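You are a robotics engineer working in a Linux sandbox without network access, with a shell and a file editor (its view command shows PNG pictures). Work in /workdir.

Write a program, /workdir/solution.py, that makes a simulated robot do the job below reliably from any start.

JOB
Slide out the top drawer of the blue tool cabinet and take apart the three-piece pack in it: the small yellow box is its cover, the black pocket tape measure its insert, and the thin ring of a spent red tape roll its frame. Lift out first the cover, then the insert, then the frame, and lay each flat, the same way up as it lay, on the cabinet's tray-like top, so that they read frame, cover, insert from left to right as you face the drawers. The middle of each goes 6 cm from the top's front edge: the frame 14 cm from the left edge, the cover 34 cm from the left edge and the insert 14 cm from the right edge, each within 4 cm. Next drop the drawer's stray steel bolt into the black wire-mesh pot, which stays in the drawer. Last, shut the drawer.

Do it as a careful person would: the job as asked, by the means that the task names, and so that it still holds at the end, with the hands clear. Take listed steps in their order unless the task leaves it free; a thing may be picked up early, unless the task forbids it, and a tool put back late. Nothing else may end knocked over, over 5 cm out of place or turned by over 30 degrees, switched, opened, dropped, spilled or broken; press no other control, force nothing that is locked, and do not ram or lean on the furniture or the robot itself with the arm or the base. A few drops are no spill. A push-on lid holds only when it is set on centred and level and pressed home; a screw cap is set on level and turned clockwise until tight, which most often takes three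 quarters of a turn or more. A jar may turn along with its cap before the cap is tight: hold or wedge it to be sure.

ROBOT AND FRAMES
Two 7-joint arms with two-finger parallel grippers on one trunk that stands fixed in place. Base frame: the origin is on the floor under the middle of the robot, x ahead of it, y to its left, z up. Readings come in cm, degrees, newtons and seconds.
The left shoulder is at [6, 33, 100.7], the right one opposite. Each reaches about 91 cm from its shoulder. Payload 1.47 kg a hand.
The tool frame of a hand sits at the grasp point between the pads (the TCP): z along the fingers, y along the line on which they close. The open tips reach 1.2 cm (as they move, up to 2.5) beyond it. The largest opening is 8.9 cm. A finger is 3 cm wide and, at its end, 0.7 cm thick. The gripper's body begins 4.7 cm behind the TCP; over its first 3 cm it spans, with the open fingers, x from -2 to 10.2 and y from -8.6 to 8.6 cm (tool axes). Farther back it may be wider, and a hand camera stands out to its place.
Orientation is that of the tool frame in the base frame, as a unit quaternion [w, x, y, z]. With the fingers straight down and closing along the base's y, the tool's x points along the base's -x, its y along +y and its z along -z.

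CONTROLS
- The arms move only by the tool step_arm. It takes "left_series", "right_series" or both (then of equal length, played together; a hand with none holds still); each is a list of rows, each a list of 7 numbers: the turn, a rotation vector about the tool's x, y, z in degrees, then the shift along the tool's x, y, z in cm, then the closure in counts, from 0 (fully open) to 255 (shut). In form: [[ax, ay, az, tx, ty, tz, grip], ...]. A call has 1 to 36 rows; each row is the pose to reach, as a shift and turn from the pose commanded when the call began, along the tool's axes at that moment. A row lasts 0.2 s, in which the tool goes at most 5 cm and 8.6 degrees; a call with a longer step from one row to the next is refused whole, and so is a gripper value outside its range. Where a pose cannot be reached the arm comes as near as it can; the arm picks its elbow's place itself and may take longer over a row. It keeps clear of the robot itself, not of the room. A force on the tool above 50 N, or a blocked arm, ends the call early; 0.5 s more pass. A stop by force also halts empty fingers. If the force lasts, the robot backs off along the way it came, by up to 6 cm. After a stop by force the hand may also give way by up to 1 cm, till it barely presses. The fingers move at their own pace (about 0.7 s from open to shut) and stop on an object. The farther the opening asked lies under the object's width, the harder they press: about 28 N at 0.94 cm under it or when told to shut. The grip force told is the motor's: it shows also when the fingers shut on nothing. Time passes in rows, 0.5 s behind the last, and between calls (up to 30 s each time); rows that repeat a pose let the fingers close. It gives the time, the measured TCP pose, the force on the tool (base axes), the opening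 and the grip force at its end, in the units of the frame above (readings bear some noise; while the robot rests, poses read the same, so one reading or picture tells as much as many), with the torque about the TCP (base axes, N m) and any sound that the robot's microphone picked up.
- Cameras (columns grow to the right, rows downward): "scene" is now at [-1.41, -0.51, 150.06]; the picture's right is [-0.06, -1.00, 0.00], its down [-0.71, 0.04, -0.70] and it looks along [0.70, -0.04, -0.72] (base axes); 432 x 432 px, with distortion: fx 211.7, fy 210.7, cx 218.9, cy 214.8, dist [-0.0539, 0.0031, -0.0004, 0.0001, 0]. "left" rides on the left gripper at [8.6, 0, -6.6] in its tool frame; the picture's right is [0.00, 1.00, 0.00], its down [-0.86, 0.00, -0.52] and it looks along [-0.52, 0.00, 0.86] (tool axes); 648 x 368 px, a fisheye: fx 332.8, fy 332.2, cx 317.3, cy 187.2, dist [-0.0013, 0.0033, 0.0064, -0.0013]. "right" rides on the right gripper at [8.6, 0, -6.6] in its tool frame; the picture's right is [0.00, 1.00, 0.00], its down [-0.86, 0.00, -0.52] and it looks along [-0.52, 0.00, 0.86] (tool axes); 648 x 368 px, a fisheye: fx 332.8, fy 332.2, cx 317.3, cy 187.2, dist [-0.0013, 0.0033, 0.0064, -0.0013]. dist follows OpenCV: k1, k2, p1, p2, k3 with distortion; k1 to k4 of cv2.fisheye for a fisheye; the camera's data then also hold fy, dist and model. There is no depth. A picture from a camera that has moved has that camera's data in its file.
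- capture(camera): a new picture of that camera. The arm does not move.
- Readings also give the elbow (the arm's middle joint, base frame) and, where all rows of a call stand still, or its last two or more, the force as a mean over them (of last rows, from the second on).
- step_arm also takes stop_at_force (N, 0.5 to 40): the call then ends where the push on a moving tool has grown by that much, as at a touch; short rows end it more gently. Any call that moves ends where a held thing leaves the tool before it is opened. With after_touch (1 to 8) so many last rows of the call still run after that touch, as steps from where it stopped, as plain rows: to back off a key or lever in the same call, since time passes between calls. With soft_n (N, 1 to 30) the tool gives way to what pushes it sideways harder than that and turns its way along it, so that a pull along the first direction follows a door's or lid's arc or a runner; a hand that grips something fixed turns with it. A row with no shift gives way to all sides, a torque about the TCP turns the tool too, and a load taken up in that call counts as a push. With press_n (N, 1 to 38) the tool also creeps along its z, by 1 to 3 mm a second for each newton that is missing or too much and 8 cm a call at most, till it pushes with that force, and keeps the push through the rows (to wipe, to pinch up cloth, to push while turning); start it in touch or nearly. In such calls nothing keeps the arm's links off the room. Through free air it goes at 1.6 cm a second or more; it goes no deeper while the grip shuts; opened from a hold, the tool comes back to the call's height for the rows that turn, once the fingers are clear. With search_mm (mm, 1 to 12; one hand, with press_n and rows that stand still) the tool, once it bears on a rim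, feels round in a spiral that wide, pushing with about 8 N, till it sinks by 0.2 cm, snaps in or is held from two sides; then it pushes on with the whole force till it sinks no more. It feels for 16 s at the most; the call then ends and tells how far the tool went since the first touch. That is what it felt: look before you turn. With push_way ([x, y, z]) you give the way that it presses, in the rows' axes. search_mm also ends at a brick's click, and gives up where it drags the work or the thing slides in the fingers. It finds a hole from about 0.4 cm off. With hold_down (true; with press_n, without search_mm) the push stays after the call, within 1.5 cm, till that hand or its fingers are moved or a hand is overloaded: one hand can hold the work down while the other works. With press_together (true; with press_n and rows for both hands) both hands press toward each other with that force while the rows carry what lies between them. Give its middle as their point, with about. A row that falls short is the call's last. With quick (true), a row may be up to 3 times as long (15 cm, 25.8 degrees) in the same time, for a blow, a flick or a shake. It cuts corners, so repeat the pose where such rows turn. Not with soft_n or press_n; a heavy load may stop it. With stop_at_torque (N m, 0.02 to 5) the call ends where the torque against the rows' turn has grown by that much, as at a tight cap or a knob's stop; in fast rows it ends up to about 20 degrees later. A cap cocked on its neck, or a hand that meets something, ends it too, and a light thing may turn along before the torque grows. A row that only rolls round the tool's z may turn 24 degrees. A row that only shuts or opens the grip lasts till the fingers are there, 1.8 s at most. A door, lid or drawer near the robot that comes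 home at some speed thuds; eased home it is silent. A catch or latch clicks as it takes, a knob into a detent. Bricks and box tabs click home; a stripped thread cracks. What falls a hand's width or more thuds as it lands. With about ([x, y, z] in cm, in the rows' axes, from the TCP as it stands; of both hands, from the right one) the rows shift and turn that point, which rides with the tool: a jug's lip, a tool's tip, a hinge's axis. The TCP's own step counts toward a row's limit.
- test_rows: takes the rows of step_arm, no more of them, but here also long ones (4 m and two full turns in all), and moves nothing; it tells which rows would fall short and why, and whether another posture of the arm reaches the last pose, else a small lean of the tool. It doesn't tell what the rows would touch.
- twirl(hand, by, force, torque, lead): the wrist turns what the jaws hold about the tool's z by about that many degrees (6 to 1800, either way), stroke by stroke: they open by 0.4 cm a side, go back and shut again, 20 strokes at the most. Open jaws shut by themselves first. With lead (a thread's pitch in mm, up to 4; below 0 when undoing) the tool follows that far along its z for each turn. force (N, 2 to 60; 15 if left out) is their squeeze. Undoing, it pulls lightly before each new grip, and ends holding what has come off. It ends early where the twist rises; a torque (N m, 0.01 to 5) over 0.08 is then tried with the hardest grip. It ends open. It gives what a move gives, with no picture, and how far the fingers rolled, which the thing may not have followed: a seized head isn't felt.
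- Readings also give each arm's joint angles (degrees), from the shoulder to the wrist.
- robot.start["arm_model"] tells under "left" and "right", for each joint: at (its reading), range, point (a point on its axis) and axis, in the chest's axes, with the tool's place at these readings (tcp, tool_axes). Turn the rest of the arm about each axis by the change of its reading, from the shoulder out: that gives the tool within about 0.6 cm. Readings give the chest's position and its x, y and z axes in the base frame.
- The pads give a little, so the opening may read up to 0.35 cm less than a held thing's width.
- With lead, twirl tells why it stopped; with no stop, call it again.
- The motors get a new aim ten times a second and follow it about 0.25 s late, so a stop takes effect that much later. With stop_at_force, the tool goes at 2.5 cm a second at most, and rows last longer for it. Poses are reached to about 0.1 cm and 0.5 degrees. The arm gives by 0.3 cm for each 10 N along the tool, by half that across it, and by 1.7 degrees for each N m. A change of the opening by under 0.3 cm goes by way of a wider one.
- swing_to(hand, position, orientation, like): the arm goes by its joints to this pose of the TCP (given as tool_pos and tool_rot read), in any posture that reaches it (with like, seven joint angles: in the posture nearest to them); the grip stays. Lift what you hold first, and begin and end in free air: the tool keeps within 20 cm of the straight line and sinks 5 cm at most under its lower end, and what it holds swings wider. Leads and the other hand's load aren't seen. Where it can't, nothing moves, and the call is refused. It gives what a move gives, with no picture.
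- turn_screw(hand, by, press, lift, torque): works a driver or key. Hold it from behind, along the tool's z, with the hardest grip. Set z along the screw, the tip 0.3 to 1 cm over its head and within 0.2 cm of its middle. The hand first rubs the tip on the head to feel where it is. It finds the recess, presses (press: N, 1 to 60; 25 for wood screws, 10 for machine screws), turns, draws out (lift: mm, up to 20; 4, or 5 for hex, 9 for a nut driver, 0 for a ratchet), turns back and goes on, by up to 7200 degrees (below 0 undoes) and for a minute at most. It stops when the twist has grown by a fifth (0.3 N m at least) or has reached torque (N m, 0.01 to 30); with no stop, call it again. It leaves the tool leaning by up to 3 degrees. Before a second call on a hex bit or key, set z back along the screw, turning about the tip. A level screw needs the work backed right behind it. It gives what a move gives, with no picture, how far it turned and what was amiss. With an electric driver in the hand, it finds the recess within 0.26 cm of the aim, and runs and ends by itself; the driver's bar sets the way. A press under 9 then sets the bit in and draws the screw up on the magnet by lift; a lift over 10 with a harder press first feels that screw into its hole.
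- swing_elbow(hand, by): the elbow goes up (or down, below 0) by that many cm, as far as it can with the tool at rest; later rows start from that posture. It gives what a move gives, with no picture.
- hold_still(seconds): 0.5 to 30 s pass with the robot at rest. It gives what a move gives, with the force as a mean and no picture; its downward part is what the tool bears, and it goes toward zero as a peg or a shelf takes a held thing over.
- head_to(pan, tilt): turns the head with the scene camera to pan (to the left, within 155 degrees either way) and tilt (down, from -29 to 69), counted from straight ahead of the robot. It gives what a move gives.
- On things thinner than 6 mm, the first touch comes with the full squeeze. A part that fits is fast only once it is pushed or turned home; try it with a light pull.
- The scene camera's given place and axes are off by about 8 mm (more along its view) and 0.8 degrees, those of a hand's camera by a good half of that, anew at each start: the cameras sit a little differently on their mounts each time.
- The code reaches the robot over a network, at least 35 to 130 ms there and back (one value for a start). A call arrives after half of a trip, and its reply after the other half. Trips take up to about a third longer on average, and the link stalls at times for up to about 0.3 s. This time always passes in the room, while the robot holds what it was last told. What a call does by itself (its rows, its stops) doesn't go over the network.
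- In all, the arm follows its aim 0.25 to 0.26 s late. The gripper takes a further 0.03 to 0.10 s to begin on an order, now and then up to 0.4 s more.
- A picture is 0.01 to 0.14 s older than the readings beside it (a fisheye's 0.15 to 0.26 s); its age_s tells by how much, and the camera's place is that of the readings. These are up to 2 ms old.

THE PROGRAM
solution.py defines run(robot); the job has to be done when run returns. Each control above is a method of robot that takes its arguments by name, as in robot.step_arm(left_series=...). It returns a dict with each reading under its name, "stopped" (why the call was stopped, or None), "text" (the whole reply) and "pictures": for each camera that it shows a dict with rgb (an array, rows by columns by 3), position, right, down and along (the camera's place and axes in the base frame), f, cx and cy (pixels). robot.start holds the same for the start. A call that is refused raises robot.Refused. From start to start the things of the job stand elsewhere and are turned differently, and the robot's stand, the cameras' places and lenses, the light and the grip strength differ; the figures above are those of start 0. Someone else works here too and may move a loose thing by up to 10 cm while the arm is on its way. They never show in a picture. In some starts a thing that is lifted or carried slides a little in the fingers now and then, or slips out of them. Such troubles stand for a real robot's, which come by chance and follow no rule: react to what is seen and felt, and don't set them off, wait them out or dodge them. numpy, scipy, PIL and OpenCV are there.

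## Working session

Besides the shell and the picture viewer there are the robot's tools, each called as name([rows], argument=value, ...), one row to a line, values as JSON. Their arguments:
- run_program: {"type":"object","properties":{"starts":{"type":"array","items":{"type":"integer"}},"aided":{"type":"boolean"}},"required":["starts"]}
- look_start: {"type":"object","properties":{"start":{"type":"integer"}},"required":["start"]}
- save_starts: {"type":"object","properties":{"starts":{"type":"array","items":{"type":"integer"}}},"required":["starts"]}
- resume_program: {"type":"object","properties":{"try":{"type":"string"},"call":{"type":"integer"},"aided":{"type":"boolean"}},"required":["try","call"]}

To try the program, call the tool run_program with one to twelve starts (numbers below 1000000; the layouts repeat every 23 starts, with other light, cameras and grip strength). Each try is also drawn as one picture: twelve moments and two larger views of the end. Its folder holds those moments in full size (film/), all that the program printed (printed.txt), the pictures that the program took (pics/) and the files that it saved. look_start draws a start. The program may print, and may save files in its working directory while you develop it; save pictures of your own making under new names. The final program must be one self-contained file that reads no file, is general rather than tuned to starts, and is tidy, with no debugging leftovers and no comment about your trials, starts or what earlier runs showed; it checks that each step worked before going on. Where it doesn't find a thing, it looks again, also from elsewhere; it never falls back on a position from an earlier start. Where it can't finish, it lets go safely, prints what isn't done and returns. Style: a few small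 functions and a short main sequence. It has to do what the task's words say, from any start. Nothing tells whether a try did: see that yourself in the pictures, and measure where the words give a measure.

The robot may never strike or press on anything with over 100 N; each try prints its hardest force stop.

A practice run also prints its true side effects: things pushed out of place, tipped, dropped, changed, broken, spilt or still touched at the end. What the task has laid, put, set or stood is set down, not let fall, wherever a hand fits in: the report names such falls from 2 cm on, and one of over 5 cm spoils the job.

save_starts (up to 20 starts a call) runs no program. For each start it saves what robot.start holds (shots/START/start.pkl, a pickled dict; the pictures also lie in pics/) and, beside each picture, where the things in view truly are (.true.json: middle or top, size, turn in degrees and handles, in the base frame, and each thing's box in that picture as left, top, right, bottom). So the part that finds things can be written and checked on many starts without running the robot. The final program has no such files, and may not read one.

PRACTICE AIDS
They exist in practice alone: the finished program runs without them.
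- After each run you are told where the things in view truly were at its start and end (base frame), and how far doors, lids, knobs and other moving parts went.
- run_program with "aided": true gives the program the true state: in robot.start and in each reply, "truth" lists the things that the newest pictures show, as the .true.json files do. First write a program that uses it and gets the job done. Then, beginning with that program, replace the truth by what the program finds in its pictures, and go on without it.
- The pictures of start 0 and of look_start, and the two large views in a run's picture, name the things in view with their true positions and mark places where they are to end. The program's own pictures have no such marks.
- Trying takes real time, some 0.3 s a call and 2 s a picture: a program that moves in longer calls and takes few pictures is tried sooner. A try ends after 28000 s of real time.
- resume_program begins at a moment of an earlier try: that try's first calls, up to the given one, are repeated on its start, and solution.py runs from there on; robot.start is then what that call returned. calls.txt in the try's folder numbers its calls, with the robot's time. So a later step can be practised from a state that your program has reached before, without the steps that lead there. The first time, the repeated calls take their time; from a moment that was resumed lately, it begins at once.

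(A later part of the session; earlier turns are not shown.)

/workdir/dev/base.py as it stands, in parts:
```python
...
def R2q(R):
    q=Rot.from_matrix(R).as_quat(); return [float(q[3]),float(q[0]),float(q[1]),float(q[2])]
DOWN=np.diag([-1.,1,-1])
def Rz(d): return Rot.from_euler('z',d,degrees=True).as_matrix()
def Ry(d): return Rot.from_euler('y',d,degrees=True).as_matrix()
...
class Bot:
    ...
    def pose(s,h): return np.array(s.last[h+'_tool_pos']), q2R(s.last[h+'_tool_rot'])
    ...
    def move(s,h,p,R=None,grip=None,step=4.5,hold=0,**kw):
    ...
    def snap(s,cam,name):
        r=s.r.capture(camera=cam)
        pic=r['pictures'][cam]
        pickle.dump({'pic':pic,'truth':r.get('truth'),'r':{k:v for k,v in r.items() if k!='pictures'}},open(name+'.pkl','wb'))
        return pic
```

```bash
cd /workdir/runs/004_start0; ls . pics film; cat calls.txt; head -30 printed.txt; python -c "
from PIL import Image
import glob
fs=sorted(glob.glob('pics/*left.png'));print(fs)
W=Image.new('RGB',(648*2,368*2))
for j,f in enumerate(fs[-5:-1]): W.paste(Image.open(f),(648*(j%2),368*(j//2)))
W.save('/workdir/pics/t.png')"
```

```text
.:
a.pkl
b.pkl
c.pkl
calls.txt
d.pkl
e.pkl
film
film.png
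pics
printed.txt
solution.py

film:
00_0s.png
01_0s.png
02_8s.png
03_8s.png
04_8s.png
05_8s.png
06_15s.png
07_15s.png
08_15s.png
09_15s.png
10_17s.png
11_17s.png

pics:
000_left.json
000_left.png
000_right.json
000_right.png
000_scene.json
000_scene.png
003_left.json
003_left.png
006_left.json
006_left.png
008_left.json
008_left.png
012_left.json
012_left.png
014_left.json
014_left.png
1 1.8 s step_arm
2 4.5 s step_arm
3 4.6 s capture
4 7.9 s step_arm
5 7.9 s capture
6 9.6 s step_arm
7 9.7 s capture
8 12.6 s step_arm
9 15.4 s step_arm
10 15.5 s capture
11 17.0 s step_arm
12 17.2 s capture
13 17.3 s test_rows
[{'name': 'top tool cabinet drawer', 'centre': [81.2, 5.0, 85.2], 'handles': [[65.6, 5.0, 91.2]], 'moves': 'slides', 'axis': [-1.0, 0.0, 0.0], 'now': 0.0, 'shut_open': [0.0, 37.5]}, {'name': 'tool cabinet top', 'top': [91.8, 5.0, 96.0], 'size': [65.6, 43.6], 'yaw': -90.0}]
move right [ 40 -40 120] -> [40.11, -40.11, 119.81] F [-1.3, -0.6, 1.2] T [-0.02, 0.0, -0.02] gap 8.89 0.0 J [55.1, -31.5, -42.0, 96.6, -21.2, 106.8, -168.8] None []
time_s: 1.8
left_tool_pos: [37.05, 12.63, 123.13]
left_tool_rot: [0.0, 0.0, 1.0, 0.0]
left_ft_force: [1.1, 0.2, -0.4]
left_wrist_torque: [-0.01, 0.0, -0.01]
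left_finger_gap: 8.87
left_gripper_force: 0.0
left_joint angles: [54.8, -12.7, -17.0, 85.1, -3.9, 107.0, -143.0]
left_elbow: [6.47, 35.07, 130.69]
right_tool_pos: [40.11, -40.11, 119.81]
right_tool_rot: [-0.001, 0.0, 1.0, 0.002]
right_ft_force: [-1.3, -0.6, 1.2]
right_wrist_torque: [-0.02, 0.0, -0.02]
right_finger_gap: 8.89
right_gripper_force: 0.0
right_joint angles: [55.1, -31.5, -42.0, 96.6, -21.2, 106.8, -168.8]
right_elbow: [1.9, -44.82, 127.58]
right joints allow a turn about the tool's z of: [360.0, -50.0]
chest position: [-0.01, -0.0, 100.7]
chest axes: [[1.0, 0.0, 0.0001], [0.0, 1.0, -0.0001], [-0.0001, 0.0001, 1.0]]
head pan, tilt: [-3.3, 45.7]
dict_keys(['stopped', 'text', 'time_s', 'left_tool_pos', 'left_tool_rot', 'left_ft_force', 'left_wrist_torque', 'left_finger_gap', 'left_gripper_force', 'left_joint angles', 'left_elbow', 'right_tool_pos', 'right_tool_rot', 'right_ft_force', 'right_wrist_torque', 'right_finger_gap', 'right_gripper_force', 'right_joint angles', 'right_elbow', "right joints allow a turn about the tool's z of", 'chest position', 'chest axes', 'head pan, tilt', 'truth', 'pictures'])
move left [ 55  25 104] -> [54.62, 24.75, 104.03] F [-0.6, -0.4, -0.1] T [0.02, 0.03, 0.03] gap 8.87 0.0 J [42.5, 3.2, -33.8, 101.7, 1.8, 75.6, -171.8] None []
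move left [55 25 92] -> [55.55, 25.39, 92.02] F [-0.1, 0.2, 0.3] T [0.01, 0.0, 0.03] gap 8.87 0.0 J [34.5, -2.4, -33.3, 137.6, -107.8, 2.1, -72.2] None []
move left [52 25 88] -> [51.88, 24.89, 88.06] F [0.8, -0.6, -0.3] T [0.04, -0.02, -0.01] gap 8.87 0.0 J [46.2, 1.2, -28.6, 160.3, -160.6, 61.8, -5.3] None []
move left [ 50  25 105] -> [49.69, 24.7, 104.78] F [0.7, -0.3, 0.0] T [0.01, -0.05, -0.04] gap 8.87 0.0 J [49.8, -8.8, -36.1, 111.3, -5.5, 75.6, -164.7] None []
move left [ 57  42 100] -> [54.83, 36.63, 101.74] F [-0.4, 0.1, 0.1] T [-0.02, 0.01, -0.03] gap 8.87 0.1 J [120.8, -109.7, -38.6, 112.5, -90.0, 123.3, -175.4] None []
move left [58 44 94] -> [54.8, 36.58, 101.67] F [0.1, -0.7, 0.0] T [0.02, -0.02, 0.01] gap 8.87 0.0 J [120.7, -109.8, -38.7, 112.7, -90.0, 123.3, -175.4] None []
['pics/000_left.png', 'pics/003_left.png', 'pics/006_left.png', 'pics/008_left.png', 'pics/012_left.png', 'pics/014_left.png']
```

View /workdir/pics/t.png

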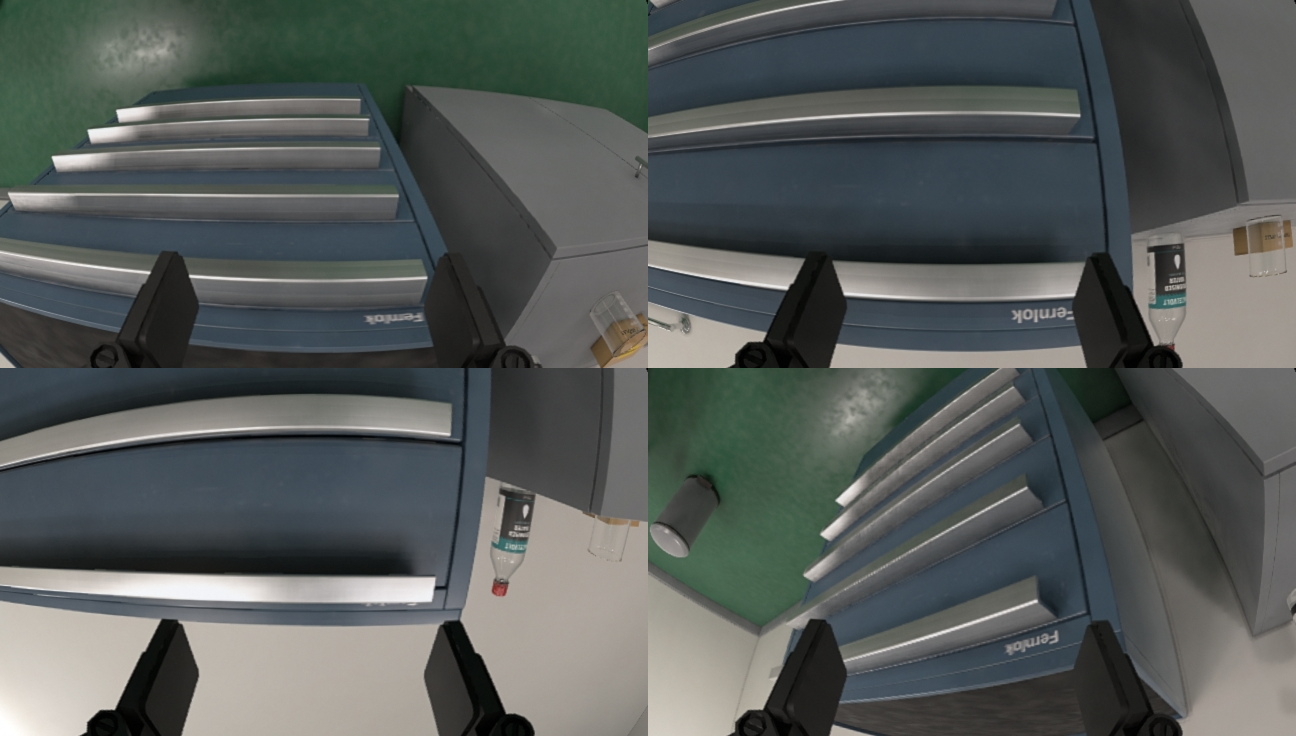

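View /workdir/runs/004_start0/film.png

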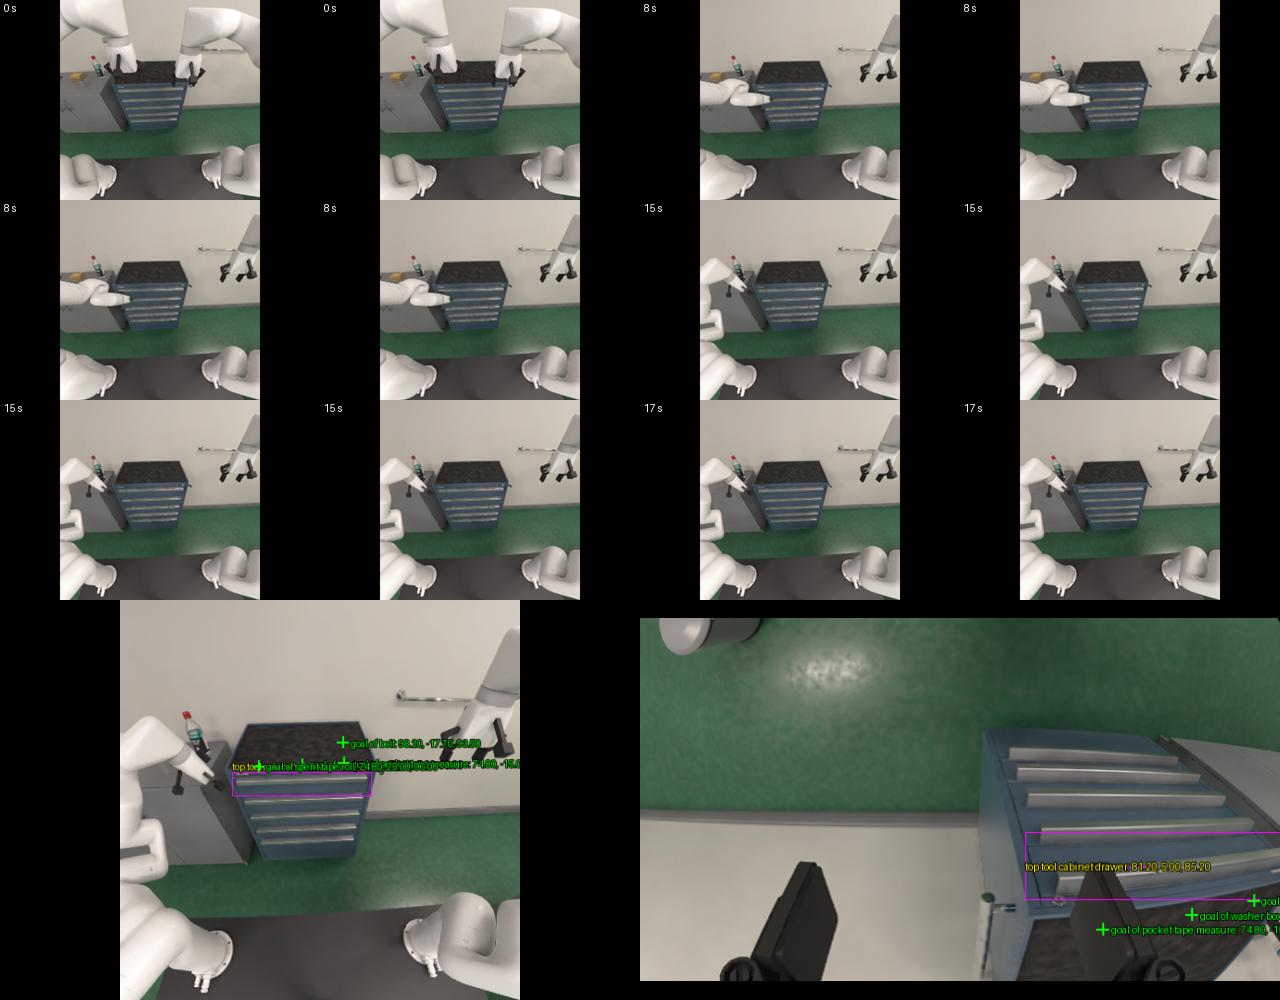

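```bash
cd /workdir/dev && cat > kin.py <<'EOF'
import numpy as np, pickle
from scipy.spatial.transform import Rotation as Rot
from base import *
class Kin:
    def __init__(s,start,h):
        m=start['arm_model'][h]; C=np.array(start['chest axes']).T; c=np.array(start['chest position'])
        s.at=np.array(m['at']); s.rng=np.array(m['range']); s.P=np.array(m['point'])@C.T+c; s.A=np.array(m['axis'])@C.T
        s.A/=np.linalg.norm(s.A,axis=1)[:,None]
        s.tcp=C@np.array(m['tcp'])+c; s.R=C@np.array(m['tool_axes']).T
    def fk(s,q):
        R=np.eye(3); t=np.zeros(3); P=[];A=[]
        Rs=Rot.from_rotvec(s.A*np.radians(q-s.at)[:,None]).as_matrix()
        for i in range(7):
            P.append(R@s.P[i]+t); A.append(R@s.A[i])
            t=t+R@(s.P[i]-Rs[i]@s.P[i]); R=R@Rs[i]
        return R@s.tcp+t, R@s.R, np.array(P), np.array(A)
    def ik(s,p,R,q,it=60,margin=3):
        q=np.array(q,float)
        for _ in range(it):
            p1,R1,P,A=s.fk(q)
            e=np.r_[p-p1, 20*Rot.from_matrix(R@R1.T).as_rotvec()]
            if np.linalg.norm(e)<0.02: break
            J=np.vstack([np.cross(A,p1-P).T,20*A.T])
            d=np.degrees(J.T@np.linalg.solve(J@J.T+1*np.eye(6),e))
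            d*=min(1,15/np.abs(d).max())
            q=np.clip(q+d,s.rng[:,0]+margin,s.rng[:,1]-margin)
        return q,np.linalg.norm(e)
if __name__=='__main__':
    st=pickle.load(open('../shots/0/start.pkl','rb'))
    for h in ['left','right']:
        k=Kin(st,h); print(h); 
        for x in k.fk(np.zeros(7)): print(x)
    k=Kin(st,'left')
    print(k.fk(np.array([46.2, 1.2, -28.6, 160.3, -160.6, 61.8, -5.3]))[:3])
    for i in [5,18,19]:
        st=pickle.load(open(f'../shots/{i}/start.pkl','rb')); print(st['text'])
EOF
python kin.py | grep -v -E "force|torque|gap|chest|time"
```

```text
left
[ -4.07  33.   188.94]
[[-1. -0.  0.]
 [ 0. -1.  0.]
 [ 0.  0.  1.]]
[[  6.01  32.99 100.7 ]
 [  6.01  32.99 100.7 ]
 [  6.01  32.99 130.  ]
 [ 11.26  32.98 130.  ]
 [  3.52  32.98 164.26]
 [  3.52  32.98 164.26]
 [ -4.07  32.99 173.96]]
[[ 0.  0. -1.]
 [ 0.  1.  0.]
 [-0.  0. -1.]
 [ 0.  1. -0.]
 [-0.  0. -1.]
 [ 0.  1. -0.]
 [-0. -0. -1.]]
right
[ -4.11 -33.01 188.92]
[[-1. -0. -0.]
 [ 0. -1. -0.]
 [-0. -0.  1.]]
[[  5.99 -33.01 100.7 ]
 [  5.99 -33.01 100.7 ]
 [  5.98 -33.01 130.  ]
 [ 11.24 -33.02 130.  ]
 [  3.49 -33.01 164.25]
 [  3.49 -33.01 164.25]
 [ -4.11 -33.01 173.95]]
[[ 0.  0.  1.]
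 [ 0.  1.  0.]
 [-0.  0.  1.]
 [ 0.  1. -0.]
 [-0. -0.  1.]
 [ 0.  1.  0.]
 [-0. -0.  1.]]
(array([51.88, 24.86, 88.06]), array([[-0.18,  0.  ,  0.98],
       [-0.01,  1.  , -0.  ],
       [-0.98, -0.01, -0.18]]), array([[  6.01,  32.99, 100.7 ],
       [  6.01,  32.99, 100.7 ],
       [  6.44,  32.55, 129.99],
       [ 11.44,  30.96, 129.9 ],
       [ 28.96,  25.7 ,  99.92],
       [ 28.96,  25.7 ,  99.92],
       [ 37.15,  24.92,  90.75]]))
left_tool_pos: [31.86, -3.37, 115.16]
left_tool_rot: [0.0, 0.0, 1.0, 0.0]
left_joint angles: [50.1, -3.9, 4.2, 90.9, 0.3, 93.0, -125.7]
left_elbow: [7.67, 30.21, 130.09]
right_tool_pos: [39.61, -49.76, 114.87]
right_tool_rot: [0.0, 0.0, 1.0, 0.0]
right_joint angles: [-63.4, -20.8, 28.2, 104.7, 9.7, 93.7, 143.9]
right_elbow: [5.7, -26.52, 129.16]
head pan, tilt: [-33.7, 45.4]
left_tool_pos: [38.64, -6.37, 111.99]
left_tool_rot: [0.0, 0.0, 1.0, 0.0]
left_joint angles: [43.9, 8.1, 7.3, 82.1, -1.0, 89.9, -128.9]
left_elbow: [12.27, 26.28, 128.87]
right_tool_pos: [18.64, -71.02, 122.27]
right_tool_rot: [0.0, 0.0, 1.0, 0.0]
right_joint angles: [-77.9, -7.4, 5.5, 82.0, 0.7, 105.3, 107.7]
right_elbow: [6.98, -34.26, 130.57]
head pan, tilt: [-44.2, 39.9]
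left_tool_pos: [32.0, -1.42, 123.29]
left_tool_rot: [0.0, 0.0, 1.0, 0.0]
left_joint angles: [42.7, 0.3, 10.3, 71.6, -0.1, 108.1, -127.0]
left_elbow: [9.24, 28.66, 129.9]
right_tool_pos: [36.68, -49.07, 114.54]
right_tool_rot: [0.0, 0.0, 1.0, 0.0]
right_joint angles: [-64.5, -27.0, 26.1, 109.9, 11.5, 94.6, 140.0]
right_elbow: [4.16, -23.7, 128.84]
head pan, tilt: [-32.2, 46.4]
```

```bash
cd /workdir/dev && cat > cam.py <<'EOF'
import numpy as np, cv2, pickle, json
def axes(pic): return np.array([pic['right'],pic['down'],pic['along']],float)
def project(pic,P):
    c=(np.asarray(P,float)-pic['position'])@axes(pic).T
    x,y,z=c[...,0],c[...,1],c[...,2]; k=pic['dist']
    if pic['model']=='fisheye':
        r=np.hypot(x,y)+1e-9; t=np.arctan2(r,z); t2=t*t
        s=t*(1+t2*(k[0]+t2*(k[1]+t2*(k[2]+t2*k[3]))))/r
        a,b=x*s,y*s
    else:
        z=np.maximum(z,1e-3); x,y=x/z,y/z; r2=np.minimum(x*x+y*y,6); s=1+r2*(k[0]+r2*(k[1]+r2*k[4]))
        a=x*s+2*k[2]*x*y+k[3]*(r2+2*x*x); b=y*s+k[2]*(r2+2*y*y)+2*k[3]*x*y
    return np.stack([pic['f']*a+pic['cx'],pic['fy']*b+pic['cy']],-1)
def rays(pic,uv):
    uv=np.asarray(uv,float).reshape(-1,1,2); K=np.array([[pic['f'],0,pic['cx']],[0,pic['fy'],pic['cy']],[0,0,1]])
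    if pic['model']=='fisheye': n=cv2.fisheye.undistortPoints(uv,K,np.array(pic['dist'],float))
    else: n=cv2.undistortPoints(uv,K,np.array(pic['dist'],float))
    d=np.c_[n.reshape(-1,2),np.ones(len(uv))]@axes(pic)
    return d/np.linalg.norm(d,axis=1)[:,None]
def on_z(pic,uv,z):
    d=rays(pic,uv); p=np.array(pic['position']); return p+d*((z-p[2])/d[:,2])[:,None]
def load(f):
    if f.endswith('.pkl'): return pickle.load(open(f,'rb'))['pic']
    p=json.load(open(f[:-4]+'.json')); p={k:(np.array(v) if isinstance(v,list) else v) for k,v in p.items()}
    p['rgb']=cv2.imread(f)[...,::-1].copy(); return p
def ortho(pic,o,du,dv,nu,nv):
    i,j=np.mgrid[0:nu,0:nv]; P=np.array(o)+i[...,None]*np.array(du)+j[...,None]*np.array(dv)
    uv=project(pic,P).astype(np.float32)
    return cv2.remap(pic['rgb'],uv[...,0],uv[...,1],cv2.INTER_CUBIC)
def save(f,im): cv2.imwrite(f,np.ascontiguousarray(im[...,::-1]))
EOF
python - <<'EOF'
from cam import *
out=[]
for n in 'abcd':
    p=load(f'../runs/004_start0/{n}.pkl')
    # plane y=35 (pull's end): rows z down from 98, columns x from 62
    im=ortho(p,[62,35,98],[0,0,-.03],[.03,0,0],400,333)
    im=im.copy()
    for z in range(87,98): cv2.putText(im,str(z),(0,int((98-z)/.03)+4),0,.35,(255,255,0)); cv2.line(im,(20,int((98-z)/.03)),(30,int((98-z)/.03)),(255,255,0))
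    for x in range(63,72): cv2.putText(im,str(x),(int((x-62)/.03)-7,395),0,.35,(255,255,0)); cv2.line(im,(int((x-62)/.03),375),(int((x-62)/.03),385),(255,255,0))
    out.append(im)
save('../pics/t.png',np.hstack(out))
EOF
```

```text
(no output)
```

View /workdir/pics/t.png

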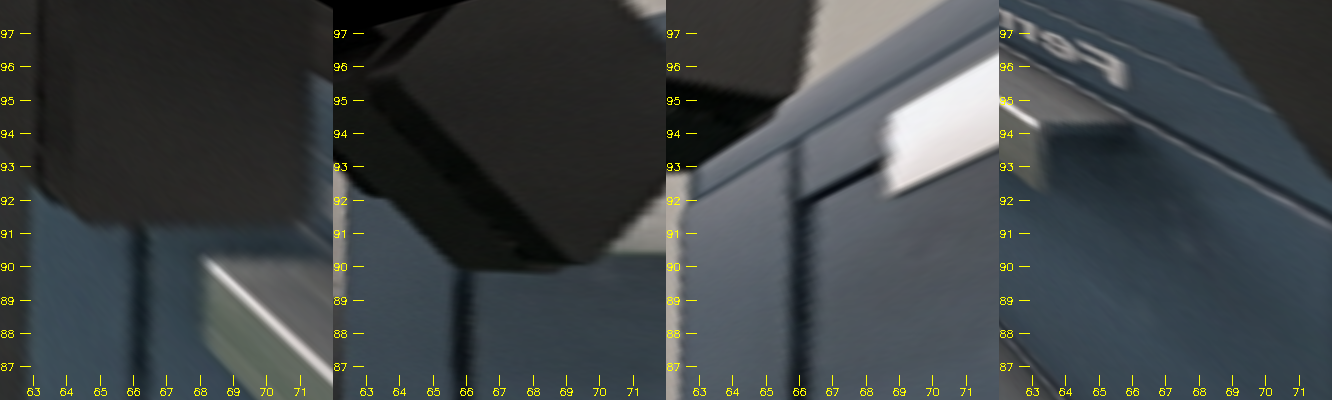

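```bash
cd /workdir/dev && cat >> cam.py <<'EOF'
def tri(obs):
    A=np.zeros((3,3));b=np.zeros(3)
    for p,uv in obs:
        d=rays(p,[uv])[0]; M=np.eye(3)-np.outer(d,d); A+=M; b+=M@p['position']
    X=np.linalg.solve(A,b)
    return X.round(2),[float(np.linalg.norm(project(p,X)-uv).round(1)) for p,uv in obs]
EOF
python - <<'EOF'
from cam import *
a,b,c,d=[load(f'../runs/004_start0/{n}.pkl') for n in 'abcd']
print('lip bottom',tri([(a,(424,261)),(c,(435,209)),(d,(388,208))]))
print('top front',tri([(a,(427,279)),(c,(434,234)),(d,(391,230))]))
print('top back',tri([(a,(421,305)),(d,(406,246))]))
print('2nd lip bottom',tri([(a,(394,187)),(b,(430,89)),(c,(450,35)),(d,(379,106))]))
print('2nd top front',tri([(a,(398,198)),(b,(432,116)),(c,(451,67)),(d,(382,120))]))
EOF
```

```text
lip bottom (array([65.46, 33.84, 90.71]), [1.6, 2.1, 1.2])
top front (array([65.47, 33.87, 92.74]), [2.1, 1.4, 2.3])
top back (array([68.45, 33.76, 92.85]), [3.4, 3.8])
2nd lip bottom (array([65.67, 33.84, 78.  ]), [0.8, 2.5, 2.2, 0.6])
2nd top front (array([65.78, 33.89, 80.2 ]), [1.0, 1.4, 1.9, 1.0])
```

```bash
cd /workdir/dev && cat > t1.py <<'EOF'
from kin import *
st=pickle.load(open('../shots/0/start.pkl','rb'))
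k=Kin(st,'left')
def H(a,pitch=0,s=1):
    z=Rz(a)@Ry(pitch)@[1,0,0]; x=Rz(a)@np.array([0,-s,0.]); return np.c_[x,np.cross(z,x),z]
rng=np.random.default_rng(0)
for a in [-30,-45]:
  for y in [0,-10]:
    R=H(a); 
    q,e=k.ik(np.array([60,y+3,91.5]),R,k.at,200); print(a,y,q,e)
    for x in range(65,25,-6):
        q,e=k.ik(np.array([x,y,91.5]),R,q); print('   ',x,q,round(e,2),k.fk(q)[2][[3,4]].ravel())
EOF
python t1.py
```

```text
-30 0 [ 163.79  -66.36 -126.73  127.2   -12.36  -77.92 -136.03] 0.0006891771448584274
    65 [ 168.52  -69.66 -126.68  114.26  -11.44  -70.3  -136.04] 0.0 [ 34.85  34.53 107.94  40.89   7.6   86.23]
    59 [ 168.68  -67.66 -125.71  124.91   -8.97  -79.72 -137.85] 0.01 [ 34.57  34.34 109.    34.8    7.46  86.41]
    53 [ 170.38  -67.08 -124.57  133.81   -6.58  -89.4  -139.7 ] 0.01 [ 34.49  33.42 109.37  28.72   7.32  86.59]
    47 [ 164.24  -85.82 -111.53  141.91  -12.52  -92.   -163.4 ] 3.01 [ 35.6   36.25 100.91  21.89   6.07  89.33]
    41 [ 167.51  -96.31 -107.97  149.    -16.9   -92.   -172.  ] 9.27 [35.36 34.36 95.87 14.92  6.18 91.21]
    35 [ 172.   -100.64 -106.63  154.49  -18.59  -92.   -172.  ] 13.9 [34.96 31.96 93.81  9.87  7.41 92.79]
    29 [ 172.   -105.63 -103.61  157.78  -21.83  -92.   -172.  ] 14.76 [34.34 31.8  91.61  8.35  8.41 94.81]
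-30 -10 [ 172.    -86.18 -109.65  112.68   -9.36  -75.68 -159.75] 0.01961254721280178
    65 [ 172.    -98.02  -98.35   99.02  -12.49  -65.44 -172.  ] 4.04 [35.36 31.85 95.85 41.71 -2.27 90.5 ]
    59 [ 172.    -97.02 -100.26  109.22  -12.01  -75.37 -172.  ] 3.4 [35.42 31.89 96.19 35.54 -2.76 90.5 ]
    53 [ 172.    -96.57 -101.61  117.61  -11.9   -85.3  -172.  ] 4.95 [35.44 31.91 96.3  30.41 -2.36 90.55]
    47 [ 172.    -97.23 -102.2   124.37  -12.47  -92.   -172.  ] 6.73 [35.38 31.92 95.91 26.23 -1.58 90.69]
    41 [ 172.    -99.57 -101.77  129.8   -14.12  -92.   -172.  ] 7.67 [35.17 31.88 94.77 22.77 -0.77 91.14]
    35 [ 172.   -102.54 -100.94  134.46  -16.63  -92.   -172.  ] 10.25 [34.84 31.82 93.36 19.84  0.1  91.84]
    29 [ 172.   -105.74  -99.75  138.62  -20.08  -92.   -172.  ] 13.81 [34.42 31.74 91.89 17.41  1.04 92.84]
-45 0 [ 136.59  -96.86 -104.54  133.09  -20.49  -46.61 -172.  ] 0.017262076011298887
    65 [ 144.63  -98.09 -101.59  120.21  -19.44  -41.68 -171.24] 0.0 [32.53 45.49 95.53 42.24 12.14 90.35]
    59 [ 142.54  -96.59 -104.27  131.5   -19.49  -50.94 -172.  ] 0.02 [32.1  46.55 96.05 36.23 12.13 90.46]
    53 [ 142.68  -94.66 -107.2   141.26  -20.33  -60.92 -172.  ] 0.01 [32.19 46.62 96.77 30.23 12.13 90.45]
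    47 [ 145.5   -92.83 -110.12  149.54  -21.39  -71.99 -172.  ] 0.01 [32.86 45.44 97.45 24.23 12.13 90.45]
    41 [ 151.79  -91.27 -112.95  156.07  -22.39  -84.71 -172.  ] 0.01 [34.08 42.54 98.   18.23 12.13 90.45]
    35 [ 161.23  -92.49 -114.61  160.9   -23.17  -92.   -172.  ] 3.98 [35.18 37.84 97.24 12.05 12.21 90.83]
    29 [ 172.    -98.22 -113.6   165.88  -23.89  -92.   -172.  ] 12.69 [35.11 32.2  94.43  5.52 13.37 92.62]
-45 -10 [ 158.16  -91.78 -105.94  119.53  -18.8   -55.1  -164.18] 0.0032630288817702504
    65 [ 164.78  -93.53 -103.96  105.32  -18.88  -47.62 -163.  ] 0.0 [35.5  35.72 97.63 42.41  2.31 89.29]
    59 [ 163.78  -92.12 -105.33  116.47  -17.17  -57.48 -164.87] 0.01 [35.5  36.27 98.23 36.35  2.26 89.52]
    53 [ 164.63  -91.68 -106.16  125.71  -16.1   -67.31 -166.91] 0.01 [35.55 35.86 98.38 30.31  2.22 89.79]
    47 [ 167.45  -92.11 -106.7   133.17  -15.54  -77.4  -169.11] 0.01 [35.64 34.41 98.11 24.27  2.18 90.07]
    41 [ 172.    -93.91 -106.72  138.8   -15.59  -87.74 -172.  ] 0.26 [35.56 32.05 97.19 18.36  2.18 90.46]
    35 [ 172.    -96.73 -106.42  142.92  -16.57  -92.   -172.  ] 4.14 [35.36 32.01 95.79 15.77  3.28 90.91]
    29 [ 172.   -101.25 -105.31  146.14  -19.05  -92.   -172.  ] 7.67 [34.91 31.92 93.62 13.59  4.08 91.72]
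```

```bash
cd /workdir/dev && cat >> kin.py <<'EOF'
def bfk(k,Q):
    n=len(Q); R=np.tile(np.eye(3),(n,1,1)); t=np.zeros((n,3)); P=np.zeros((n,7,3)); A=np.zeros((n,7,3))
    for i in range(7):
        Ri=Rot.from_rotvec(k.A[i]*np.radians(Q[:,i]-k.at[i])[:,None]).as_matrix()
        P[:,i]=R@k.P[i]+t; A[:,i]=R@k.A[i]
        t=t+np.einsum('nij,nj->ni',R,k.P[i]-Ri@k.P[i]); R=R@Ri
    return R@k.tcp+t,R@k.R,P,A
def bik(k,p,R,Q,it=40,margin=5):
    Q=np.array(Q,float)
    for _ in range(it):
        p1,R1,P,A=bfk(k,Q)
        e=np.c_[p-p1,20*Rot.from_matrix(R@R1.transpose(0,2,1)).as_rotvec()]
        J=np.concatenate([np.cross(A,p1[:,None]-P),20*A],2).transpose(0,2,1)
        d=np.degrees(np.einsum('nji,nj->ni',J,np.linalg.solve(J@J.transpose(0,2,1)+np.eye(6),e[...,None])[...,0]))
        d*=np.minimum(1,20/np.abs(d).max(1))[:,None]
        Q=np.clip(Q+d,k.rng[:,0]+margin,k.rng[:,1]-margin)
    return Q,np.linalg.norm(e,axis=1)
def H(a,pitch=0,s=1):
    z=Rz(a)@Ry(pitch)@[1,0,0]; x=Rz(a)@np.array([0,-s,0.]); return np.c_[x,np.cross(z,x),z]
EOF
cat > t1.py <<'EOF'
from kin import *
st=pickle.load(open('../shots/0/start.pkl','rb'))
k=Kin(st,'left')
rng=np.random.default_rng(0)
Q0=rng.uniform([-90,-70,-90,20,-170,-90,-170],[90,70,90,170,170,170,170],(150,7))
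for a in [0,-20,-45]:
 for s in [1,-1]:
  for y in [10,0,-10,-20]:
    R=H(a,0,s); 
    Q,e=bik(k,np.array([65.5,y,91.5]),R,Q0,60); Q=Q[e<.1]; path=[Q]; ok=np.ones(len(Q),bool)
    if not len(Q): continue
    for x in np.linspace(65.5,28.5,10):
        Q,e=bik(k,np.array([x,y,91.5]),R,Q,10); ok&=e<.2; path.append(Q)
    path=np.array(path)
    m=np.minimum(path-k.rng[:,0],k.rng[:,1]-path).min((0,2))
    ez=np.array([bfk(k,q)[2][:,3,2] for q in path]).min(0)
    sc=np.where(ok,np.minimum(m,25)+ez*.5,-1); i=sc.argmax()
    print(a,s,y,ok.sum(),round(m[i]),round(ez[i]),path[0,i].round(),path[-1,i].round())
EOF
python t1.py
```

```text
0 1 10 66 15 125 [  31.   25.   -1.  126. -145.   65.   74.] [ 65.  -0.  31. 166. -84.  91.  75.]
0 1 0 78 33 122 [  39.   33.    1.  113. -134.   65.   66.] [ 68.  14.  27. 147. -89.  97.  70.]
0 1 -10 85 51 119 [  47.   43.    1.   96. -124.   64.   57.] [ 75.  26.  20. 128. -92.  99.  63.]
0 1 -20 66 59 112 [  53.   57.    2.   72. -116.   64.   45.] [ 79.  39.  16. 106. -94.  99.  54.]
0 -1 10 39 26 106 [ 82.  73. -57. 122.  42. -50. 128.] [134.  49. -30. 154. 108. -63. 100.]
0 -1 0 62 33 122 [  39.   33.    2.  113. -134.   65. -114.] [  67.   14.   27.  147.  -89.   97. -110.]
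0 -1 -10 67 50 119 [  46.   43.    3.   96. -125.   65. -124.] [  72.   26.   22.  128.  -92.  100. -117.]
0 -1 -20 34 39 112 [  52.   57.    3.   72. -116.   64. -136.] [  79.   39.   17.  106.  -95.  100. -126.]
-20 1 10 2 8 105 [-108.  -77.  117.  124.   14.  -73.  -31.] [-54. -51. 158. 173.  80. -76. -47.]
-20 1 0 35 26 106 [-101.  -75.  121.  115.   22.  -59.  -41.] [-40. -55. 141. 154.  83. -59. -68.]
-20 1 -10 61 26 120 [  61.   40.  -23.  103. -149.   49.   85.] [  95.   15.   -6.  144. -108.   82.   70.]
-20 1 -20 81 32 116 [  47.   49.    1.   84. -143.   50.   63.] [  74.   28.   17.  125. -112.   86.   61.]
-20 -1 10 3 6 108 [-113.  -70.  124.  123.   13.  -74.  140.] [-67. -48. 164. 172.  77. -86. 130.]
-20 -1 0 31 26 107 [ 77.  72. -56. 115.  23. -60. 135.] [134.  51. -34. 154.  81. -66. 111.]
-20 -1 -10 42 28 119 [  71.   44.  -35.  102. -147.   45.  -89.] [ 112.   16.  -23.  144. -107.   77. -109.]
-20 -1 -20 70 32 116 [  46.   49.    3.   85. -143.   51. -118.] [  72.   28.   19.  125. -113.   87. -120.]
-45 1 10 0 5 93 [ -3.  27.  14. 124. 139.  63. 104.] [  69. -111.   62.  176.  170.   -1.   95.]
-45 1 0 10 6 103 [-42.  83.  78. 108. 151.  24.  35.] [-56.  79.  65. 175. 152.  75.  14.]
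-45 1 -10 19 20 98 [-107.  -94.  103.   95.   10.  -69.  -13.] [-34. -80. 119. 157.  36. -59. -24.]
-45 1 -20 18 25 104 [-117.  -76.  135.   78.    4.  -55.  -49.] [-65. -54. 145. 131.  45. -70. -71.]
-45 -1 10 0 5 94 [-103.  -63.  110.  129.  170.   89.  -32.] [  73. -107.   66.  176.  170.    6.  -86.]
-45 -1 0 6 5 101 [ -43.   88.   81.  107.  153.   21. -153.] [ -58.   83.   62.  175.  150.   73. -170.]
-45 -1 -10 17 12 106 [-117.  -73.  129.   94.   -1.  -70.  139.] [-64. -50. 144. 151.  40. -82. 120.]
-45 -1 -20 22 28 103 [-114.  -79.  129.   78.    6.  -55.  136.] [-58. -58. 138. 132.  45. -65. 115.]
```

```bash
cd /workdir/dev && cat >> base.py <<'EOF'
def H(a,pitch=0,s=1):
    z=Rz(a)@Ry(pitch)@[1,0,0]; x=Rz(a)@np.array([0,-s,0.]); return np.c_[x,np.cross(z,x),z]
def swing(b,h,p,R,like=None):
    kw={} if like is None else {'like':[float(x) for x in like]}
    b.last=L=b.r.swing_to(hand=h,position=[float(x) for x in p],orientation=R2q(R),**kw)
    print('swing',h,L[h+'_tool_pos'],L[h+'_joint angles'],L['stopped'])
EOF
cat > e1.py <<'EOF'
def run(robot):
    b=Bot(robot)
    b.move('right',[35,-42,120],DOWN)
    swing(b,'left',[50,0,105],H(0),[55,20,10,125,-120,75,66])
    b.move('left',[55,-3,91.5],H(0),grip=90)
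    b.snap('left','a')
    b.move('left',[65.3,-3,91.5],H(0),stop_at_force=8)
    b.move('left',[65.3,-3,91.5],H(0),grip=255,hold=4)
    b.snap('left','b')
    for x in [63,60,50,40,33,29]:
        r=b.move('left',[x,-3,91.5],H(0),step=1.5)
        print([t.get('now') for t in r['truth']], [l for l in r['text'].split('\n') if 'sound' in l])
    b.move('left',b.pose('left')[0],grip=90,hold=3)
    b.move('left',b.pose('left')[0]+[-4,0,0])
    b.move('left',b.pose('left')[0]+[0,0,15])
    b.snap('scene','c')
    b.move('right',[50,-10,118],DOWN)
    b.snap('right','d')
    b.move('right',[45,-10,115],Ry(20)@DOWN)
    b.snap('right','e')
    print(b.last['truth'])
EOF
cat base.py e1.py > ../solution.py
```

```text
(no output)
```

run_program(starts=[0], aided=true)

```text
start 0: the program ran to its end; ended at 33 s after 21 calls; force stops 0; side effects: none; picture: runs/005_start0/film.png
truly, at the start (base frame, cm): top tool cabinet drawer middle [81.2, 5.0, 85.2], slid to 0.0 (shut 0.0, open 37.5); tool cabinet top top [91.8, 5.0, 96.0], turned -90.0 degrees
truly, at the end (base frame, cm): top tool cabinet drawer middle [44.8, 5.0, 85.2], slid to 36.34 (shut 0.0, open 37.5); washer box middle [46.7, 5.0, 86.0], turned 180.0 degrees; tool cabinet top top [91.8, 5.0, 96.0], turned -90.0 degrees; spent tape roll middle [46.6, 5.0, 82.9], turned 180.0 degrees; bolt middle [47.1, -16.3, 82.8], turned 156.0 degrees; pen pot middle [61.9, -17.7, 86.8], turned 79.0 degrees; marker pen middle [46.6, 25.0, 82.8], turned 180.0 degrees
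truly, parts that move: top tool cabinet drawer slides from 0 (shut) to 375 (open) mm: 0 at the start, 0 to 363.4 on the way, 363.4 at the end; second tool cabinet drawer slides from 0 (shut) to 375 (open) mm: 0 at the start, 0 to 0 on the way, 0 at the end; third tool cabinet drawer slides from 0 (shut) to 375 (open) mm: 0 at the start, 0 to 0 on the way, 0 at the end
]
[5.41, None, 0.0, 0.0] []
move left [50.  -3.  91.5] -> [50.02, -3.01, 91.63] F [1.5, -3.4, -2.1] T [0.27, -0.57, 0.3] gap 2.35 27.5 J [54.5, 22.4, 5.4, 131.1, -118.3, 78.4, 65.8] None []
[15.29, None, 0.0] []
move left [40.  -3.  91.5] -> [40.04, -3.0, 91.63] F [4.2, -5.4, -3.3] T [0.37, -0.36, -0.02] gap 2.42 27.7 J [61.6, 17.5, 12.9, 139.5, -105.8, 86.7, 66.4] None []
[25.29, None] []
move left [33.  -3.  91.5] -> [33.08, -2.97, 91.62] F [2.2, -7.7, -5.6] T [-0.02, -0.47, 0.27] gap 2.42 28.2 J [67.4, 16.5, 18.8, 142.0, -95.9, 92.9, 67.3] None []
[32.26, None] []
move left [29.  -3.  91.5] -> [28.98, -2.98, 91.61] F [2.9, -6.8, 0.6] T [0.17, -0.43, 0.23] gap 2.36 28.0 J [73.8, 17.1, 19.7, 142.1, -90.1, 96.6, 68.4] None []
[36.34, None] []
move left [28.98 -2.98 91.61] -> [28.98, -2.98, 91.6] F [0.1, -0.2, -0.2] T [0.01, 0.01, 0.0] gap 5.74 0.0 J [73.8, 17.2, 19.6, 142.1, -90.2, 96.8, 68.4] None []
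move left [24.98 -2.98 91.6 ] -> [24.94, -2.89, 91.65] F [0.3, -0.3, 0.6] T [0.01, 0.0, -0.01] gap 5.74 0.0 J [77.1, 17.3, 23.3, 141.4, -83.9, 99.5, 68.8] None []
move left [ 24.94  -2.89 106.65] -> [24.72, -2.86, 106.97] F [-0.4, 0.8, 0.3] T [0.01, 0.01, -0.03] gap 5.74 0.0 J [74.9, -9.8, 24.9, 142.6, -80.5, 93.5, 43.9] None []
move right [ 50 -10 118] -> [49.81, -10.43, 117.9] F [0.0, 0.9, 0.0] T [-0.03, 0.01, 0.0] gap 8.89 0.0 J [63.1, 10.4, -42.5, 71.8, 7.1, 100.4, -157.6] None []
move right [ 45 -10 115] -> [45.04, -9.78, 114.94] F [-0.4, -0.9, 0.5] T [0.03, 0.03, -0.02] gap 8.89 0.1 J [56.8, 19.6, -43.7, 64.9, 20.6, 119.2, -160.4] None []
[{'name': 'top tool cabinet drawer', 'centre': [44.8, 5.0, 85.2], 'handles': [[29.3, 5.0, 91.2]], 'moves': 'slides', 'axis': [-1.0, 0.0, 0.0], 'now': 36.34, 'shut_open': [0.0, 37.5]}, {'name': 'washer box', 'centre': [46.7, 5.0, 86.0], 'size': [8.5, 6.0, 3.0], 'yaw': 180.0, 'tilt': 0, 'foot_top_z': [84.5, 87.5]}, {'name': 'tool cabinet top', 'top': [91.8, 5.0, 96.0], 'size': [65.6, 43.6], 'yaw': -90.0}, {'name': 'spent tape roll', 'centre': [46.6, 5.0, 82.9], 'size': [8.5, 8.5, 2.0], 'yaw': 180.0, 'tilt': 0, 'foot_top_z': [81.9, 83.9]}, {'name': 'bolt', 'centre': [47.1, -16.3, 82.8], 'size': [5.8, 2.0, 1.7], 'yaw': 156.0, 'tilt': 0, 'foot_top_z': [81.9, 83.6]}, {'name': 'pen pot', 'centre': [61.9, -17.7, 86.8], 'size': [8.0, 8.0, 9.8], 'yaw': 79.0, 'tilt': 0, 'foot_top_z': [81.9, 91.7]}, {'name': 'marker pen', 'centre': [46.6, 25.0, 82.8], 'size': [13.5, 2.0, 1.8], 'yaw': 180.0, 'tilt': 0, 'foot_top_z': [81.9, 83.7]}]
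```

```bash
cd /workdir/dev; head -12 ../runs/005_start0/printed.txt | cut -c1-230; python - <<'EOF'
from cam import *
P={n:load(f'../runs/005_start0/{n}.pkl')['rgb'] for n in 'abcde'}
W=np.zeros((368*2+432,648*2,3),np.uint8)
W[:368,:648]=P['a'];W[:368,648:]=P['b'];W[368:736,:648]=P['d'];W[368:736,648:]=P['e'];W[736:,:432]=P['c']
W[736:,432:1296]=cv2.resize(P['c'][150:294,80:368],None,fx=3,fy=3,interpolation=cv2.INTER_CUBIC)
save('../pics/t.png',W)
EOF
```

```text
move right [ 35 -42 120] -> [35.15, -42.13, 120.05] F [0.5, 0.6, -0.3] T [-0.03, -0.01, 0.0] gap 8.89 0.1 J [55.6, -42.8, -37.2, 101.3, -26.2, 112.8, -164.4] None []
swing left [49.99, -0.02, 104.98] [53.7, -0.9, 1.9, 136.6, -115.8, 66.8, 51.0] None
move left [55.  -3.  91.5] -> [54.9, -3.29, 91.36] F [0.1, -0.2, 0.9] T [0.01, 0.04, -0.01] gap 5.77 0.1 J [52.2, 26.6, 1.8, 124.8, -123.3, 74.4, 65.9] None []
move left [65.3 -3.  91.5] -> [65.35, -2.77, 91.5] F [-0.7, -0.1, 0.6] T [0.01, 0.02, 0.01] gap 5.77 0.1 J [44.6, 35.1, -1.9, 109.0, -130.6, 63.8, 64.2] None []
move left [65.3 -3.  91.5] -> [65.32, -3.02, 91.61] F [-1.8, 0.7, 0.8] T [-0.03, -0.24, 0.13] gap 2.35 27.5 J [44.9, 35.6, -1.8, 108.7, -130.5, 64.7, 64.4] None []
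move left [63.  -3.  91.5] -> [63.13, -3.02, 91.6] F [1.2, -4.5, 0.5] T [0.17, -0.62, 0.28] gap 2.35 28.3 J [46.3, 33.3, -1.1, 112.7, -129.5, 66.9, 64.9] None []
[2.21, None, 0.0, 0.0] []
move left [60.  -3.  91.5] -> [59.93, -3.0, 91.61] F [3.2, -2.7, -0.7] T [-0.01, -0.68, -0.26] gap 2.35 28.0 J [48.2, 30.2, 0.1, 118.0, -127.3, 69.8, 65.2] None []
[5.41, None, 0.0, 0.0] []
move left [50.  -3.  91.5] -> [50.02, -3.01, 91.63] F [1.5, -3.4, -2.1] T [0.27, -0.57, 0.3] gap 2.35 27.5 J [54.5, 22.4, 5.4, 131.1, -118.3, 78.4, 65.8] None []
[15.29, None, 0.0] []
move left [40.  -3.  91.5] -> [40.04, -3.0, 91.63] F [4.2, -5.4, -3.3] T [0.37, -0.36, -0.02] gap 2.42 27.7 J [61.6, 17.5, 12.9, 139.5, -105.8, 86.7, 66.4] None []
```

View /workdir/pics/t.png

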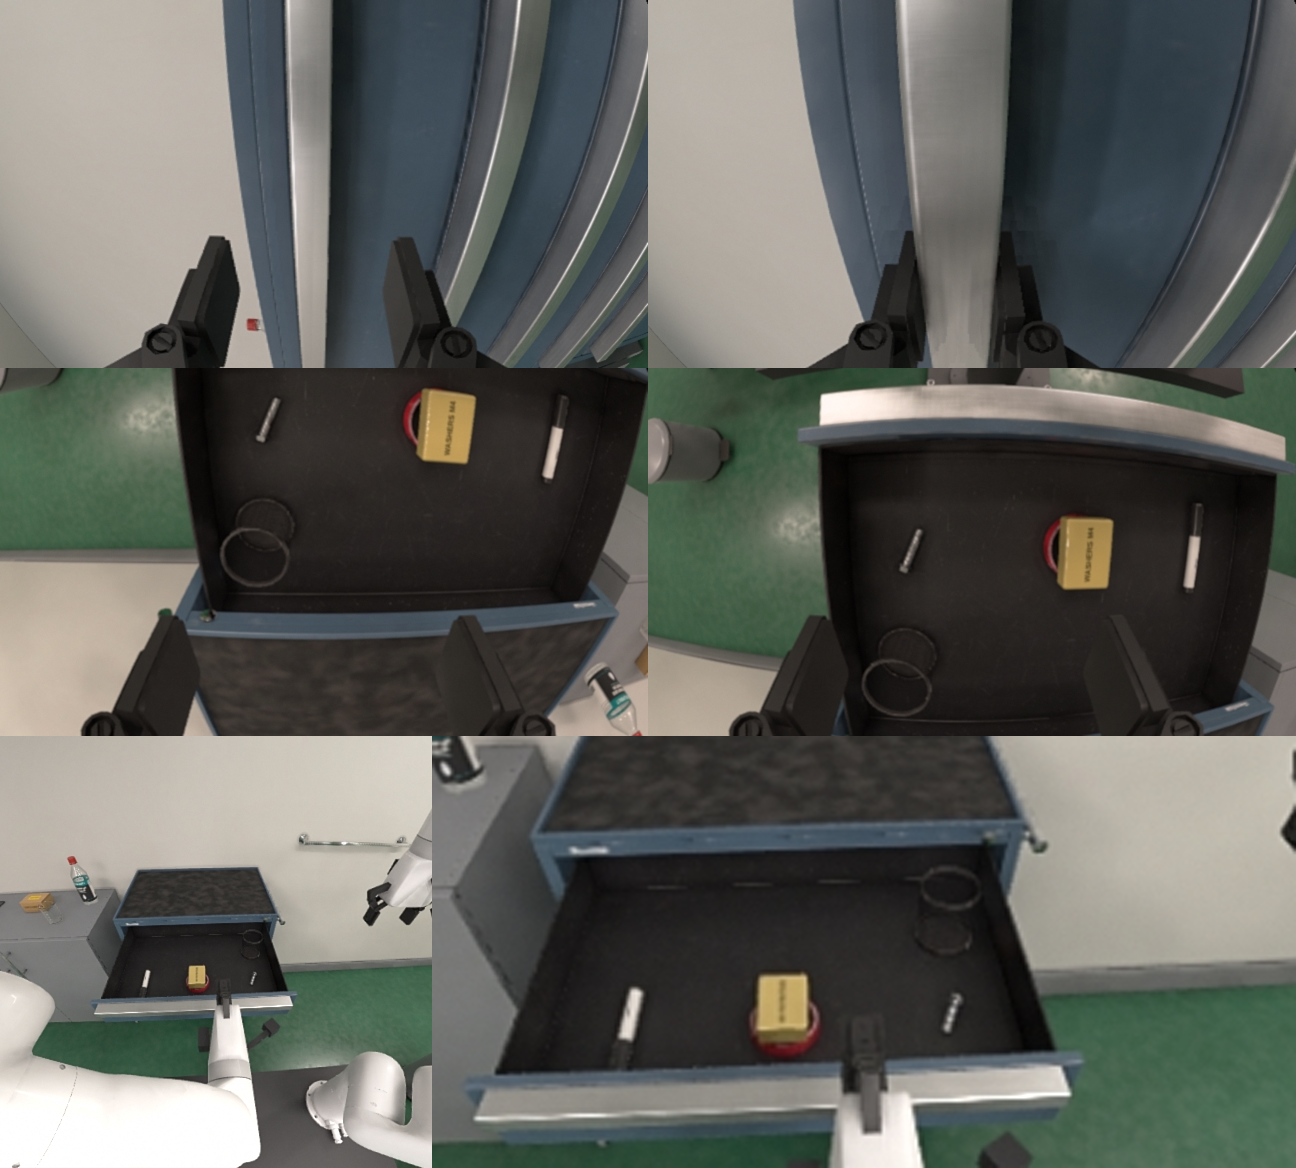

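```bash
cd /workdir/dev && cat > e1.py <<'EOF'
def run(robot):
    b=Bot(robot)
    b.move('right',[45,-20,120],DOWN)
    swing(b,'left',[35,35,120],DOWN,[30,-20,-17,95,-4,107,-160])
    R=Ry(-30)@DOWN
    b.move('right',[42,5,100],R)
    b.snap('right','a')
    b.move('right',[46.2,5,87.3],R,step=2,stop_at_force=8)
    b.snap('right','b')
    b.move('right',[46.2,5,87.3],R,grip=255,hold=4)
    b.move('right',[46.2,5,103],R)
    b.snap('right','c')
    r=b.move('right',[72,5,103],R)
    r=b.move('right',[72,5,98],R,stop_at_force=4)
    print(r['truth'])
    b.move('right',b.pose('right')[0],R,grip=0,hold=4)
    b.move('right',b.pose('right')[0]+[-4,0,8],R)
    b.snap('right','d')
    b.move('right',[48,5,105],R)
    b.move('right',[48,5,95],DOWN)
    b.snap('right','e')
    b.move('right',[48,5,98],Ry(20)@DOWN)
    b.snap('right','f')
    b.move('right',[44,5,92],Ry(-20)@DOWN)
    b.snap('right','g')
    print(b.last['truth'])
    b.move('right',[48,5,103],DOWN)
    b.move('right',[58,-17,103],DOWN)
    b.snap('right','h')
    b.move('right',[48,-17,97],DOWN)
    b.snap('right','i')
EOF
cat base.py e1.py > ../solution.py
```

```text
(no output)
```

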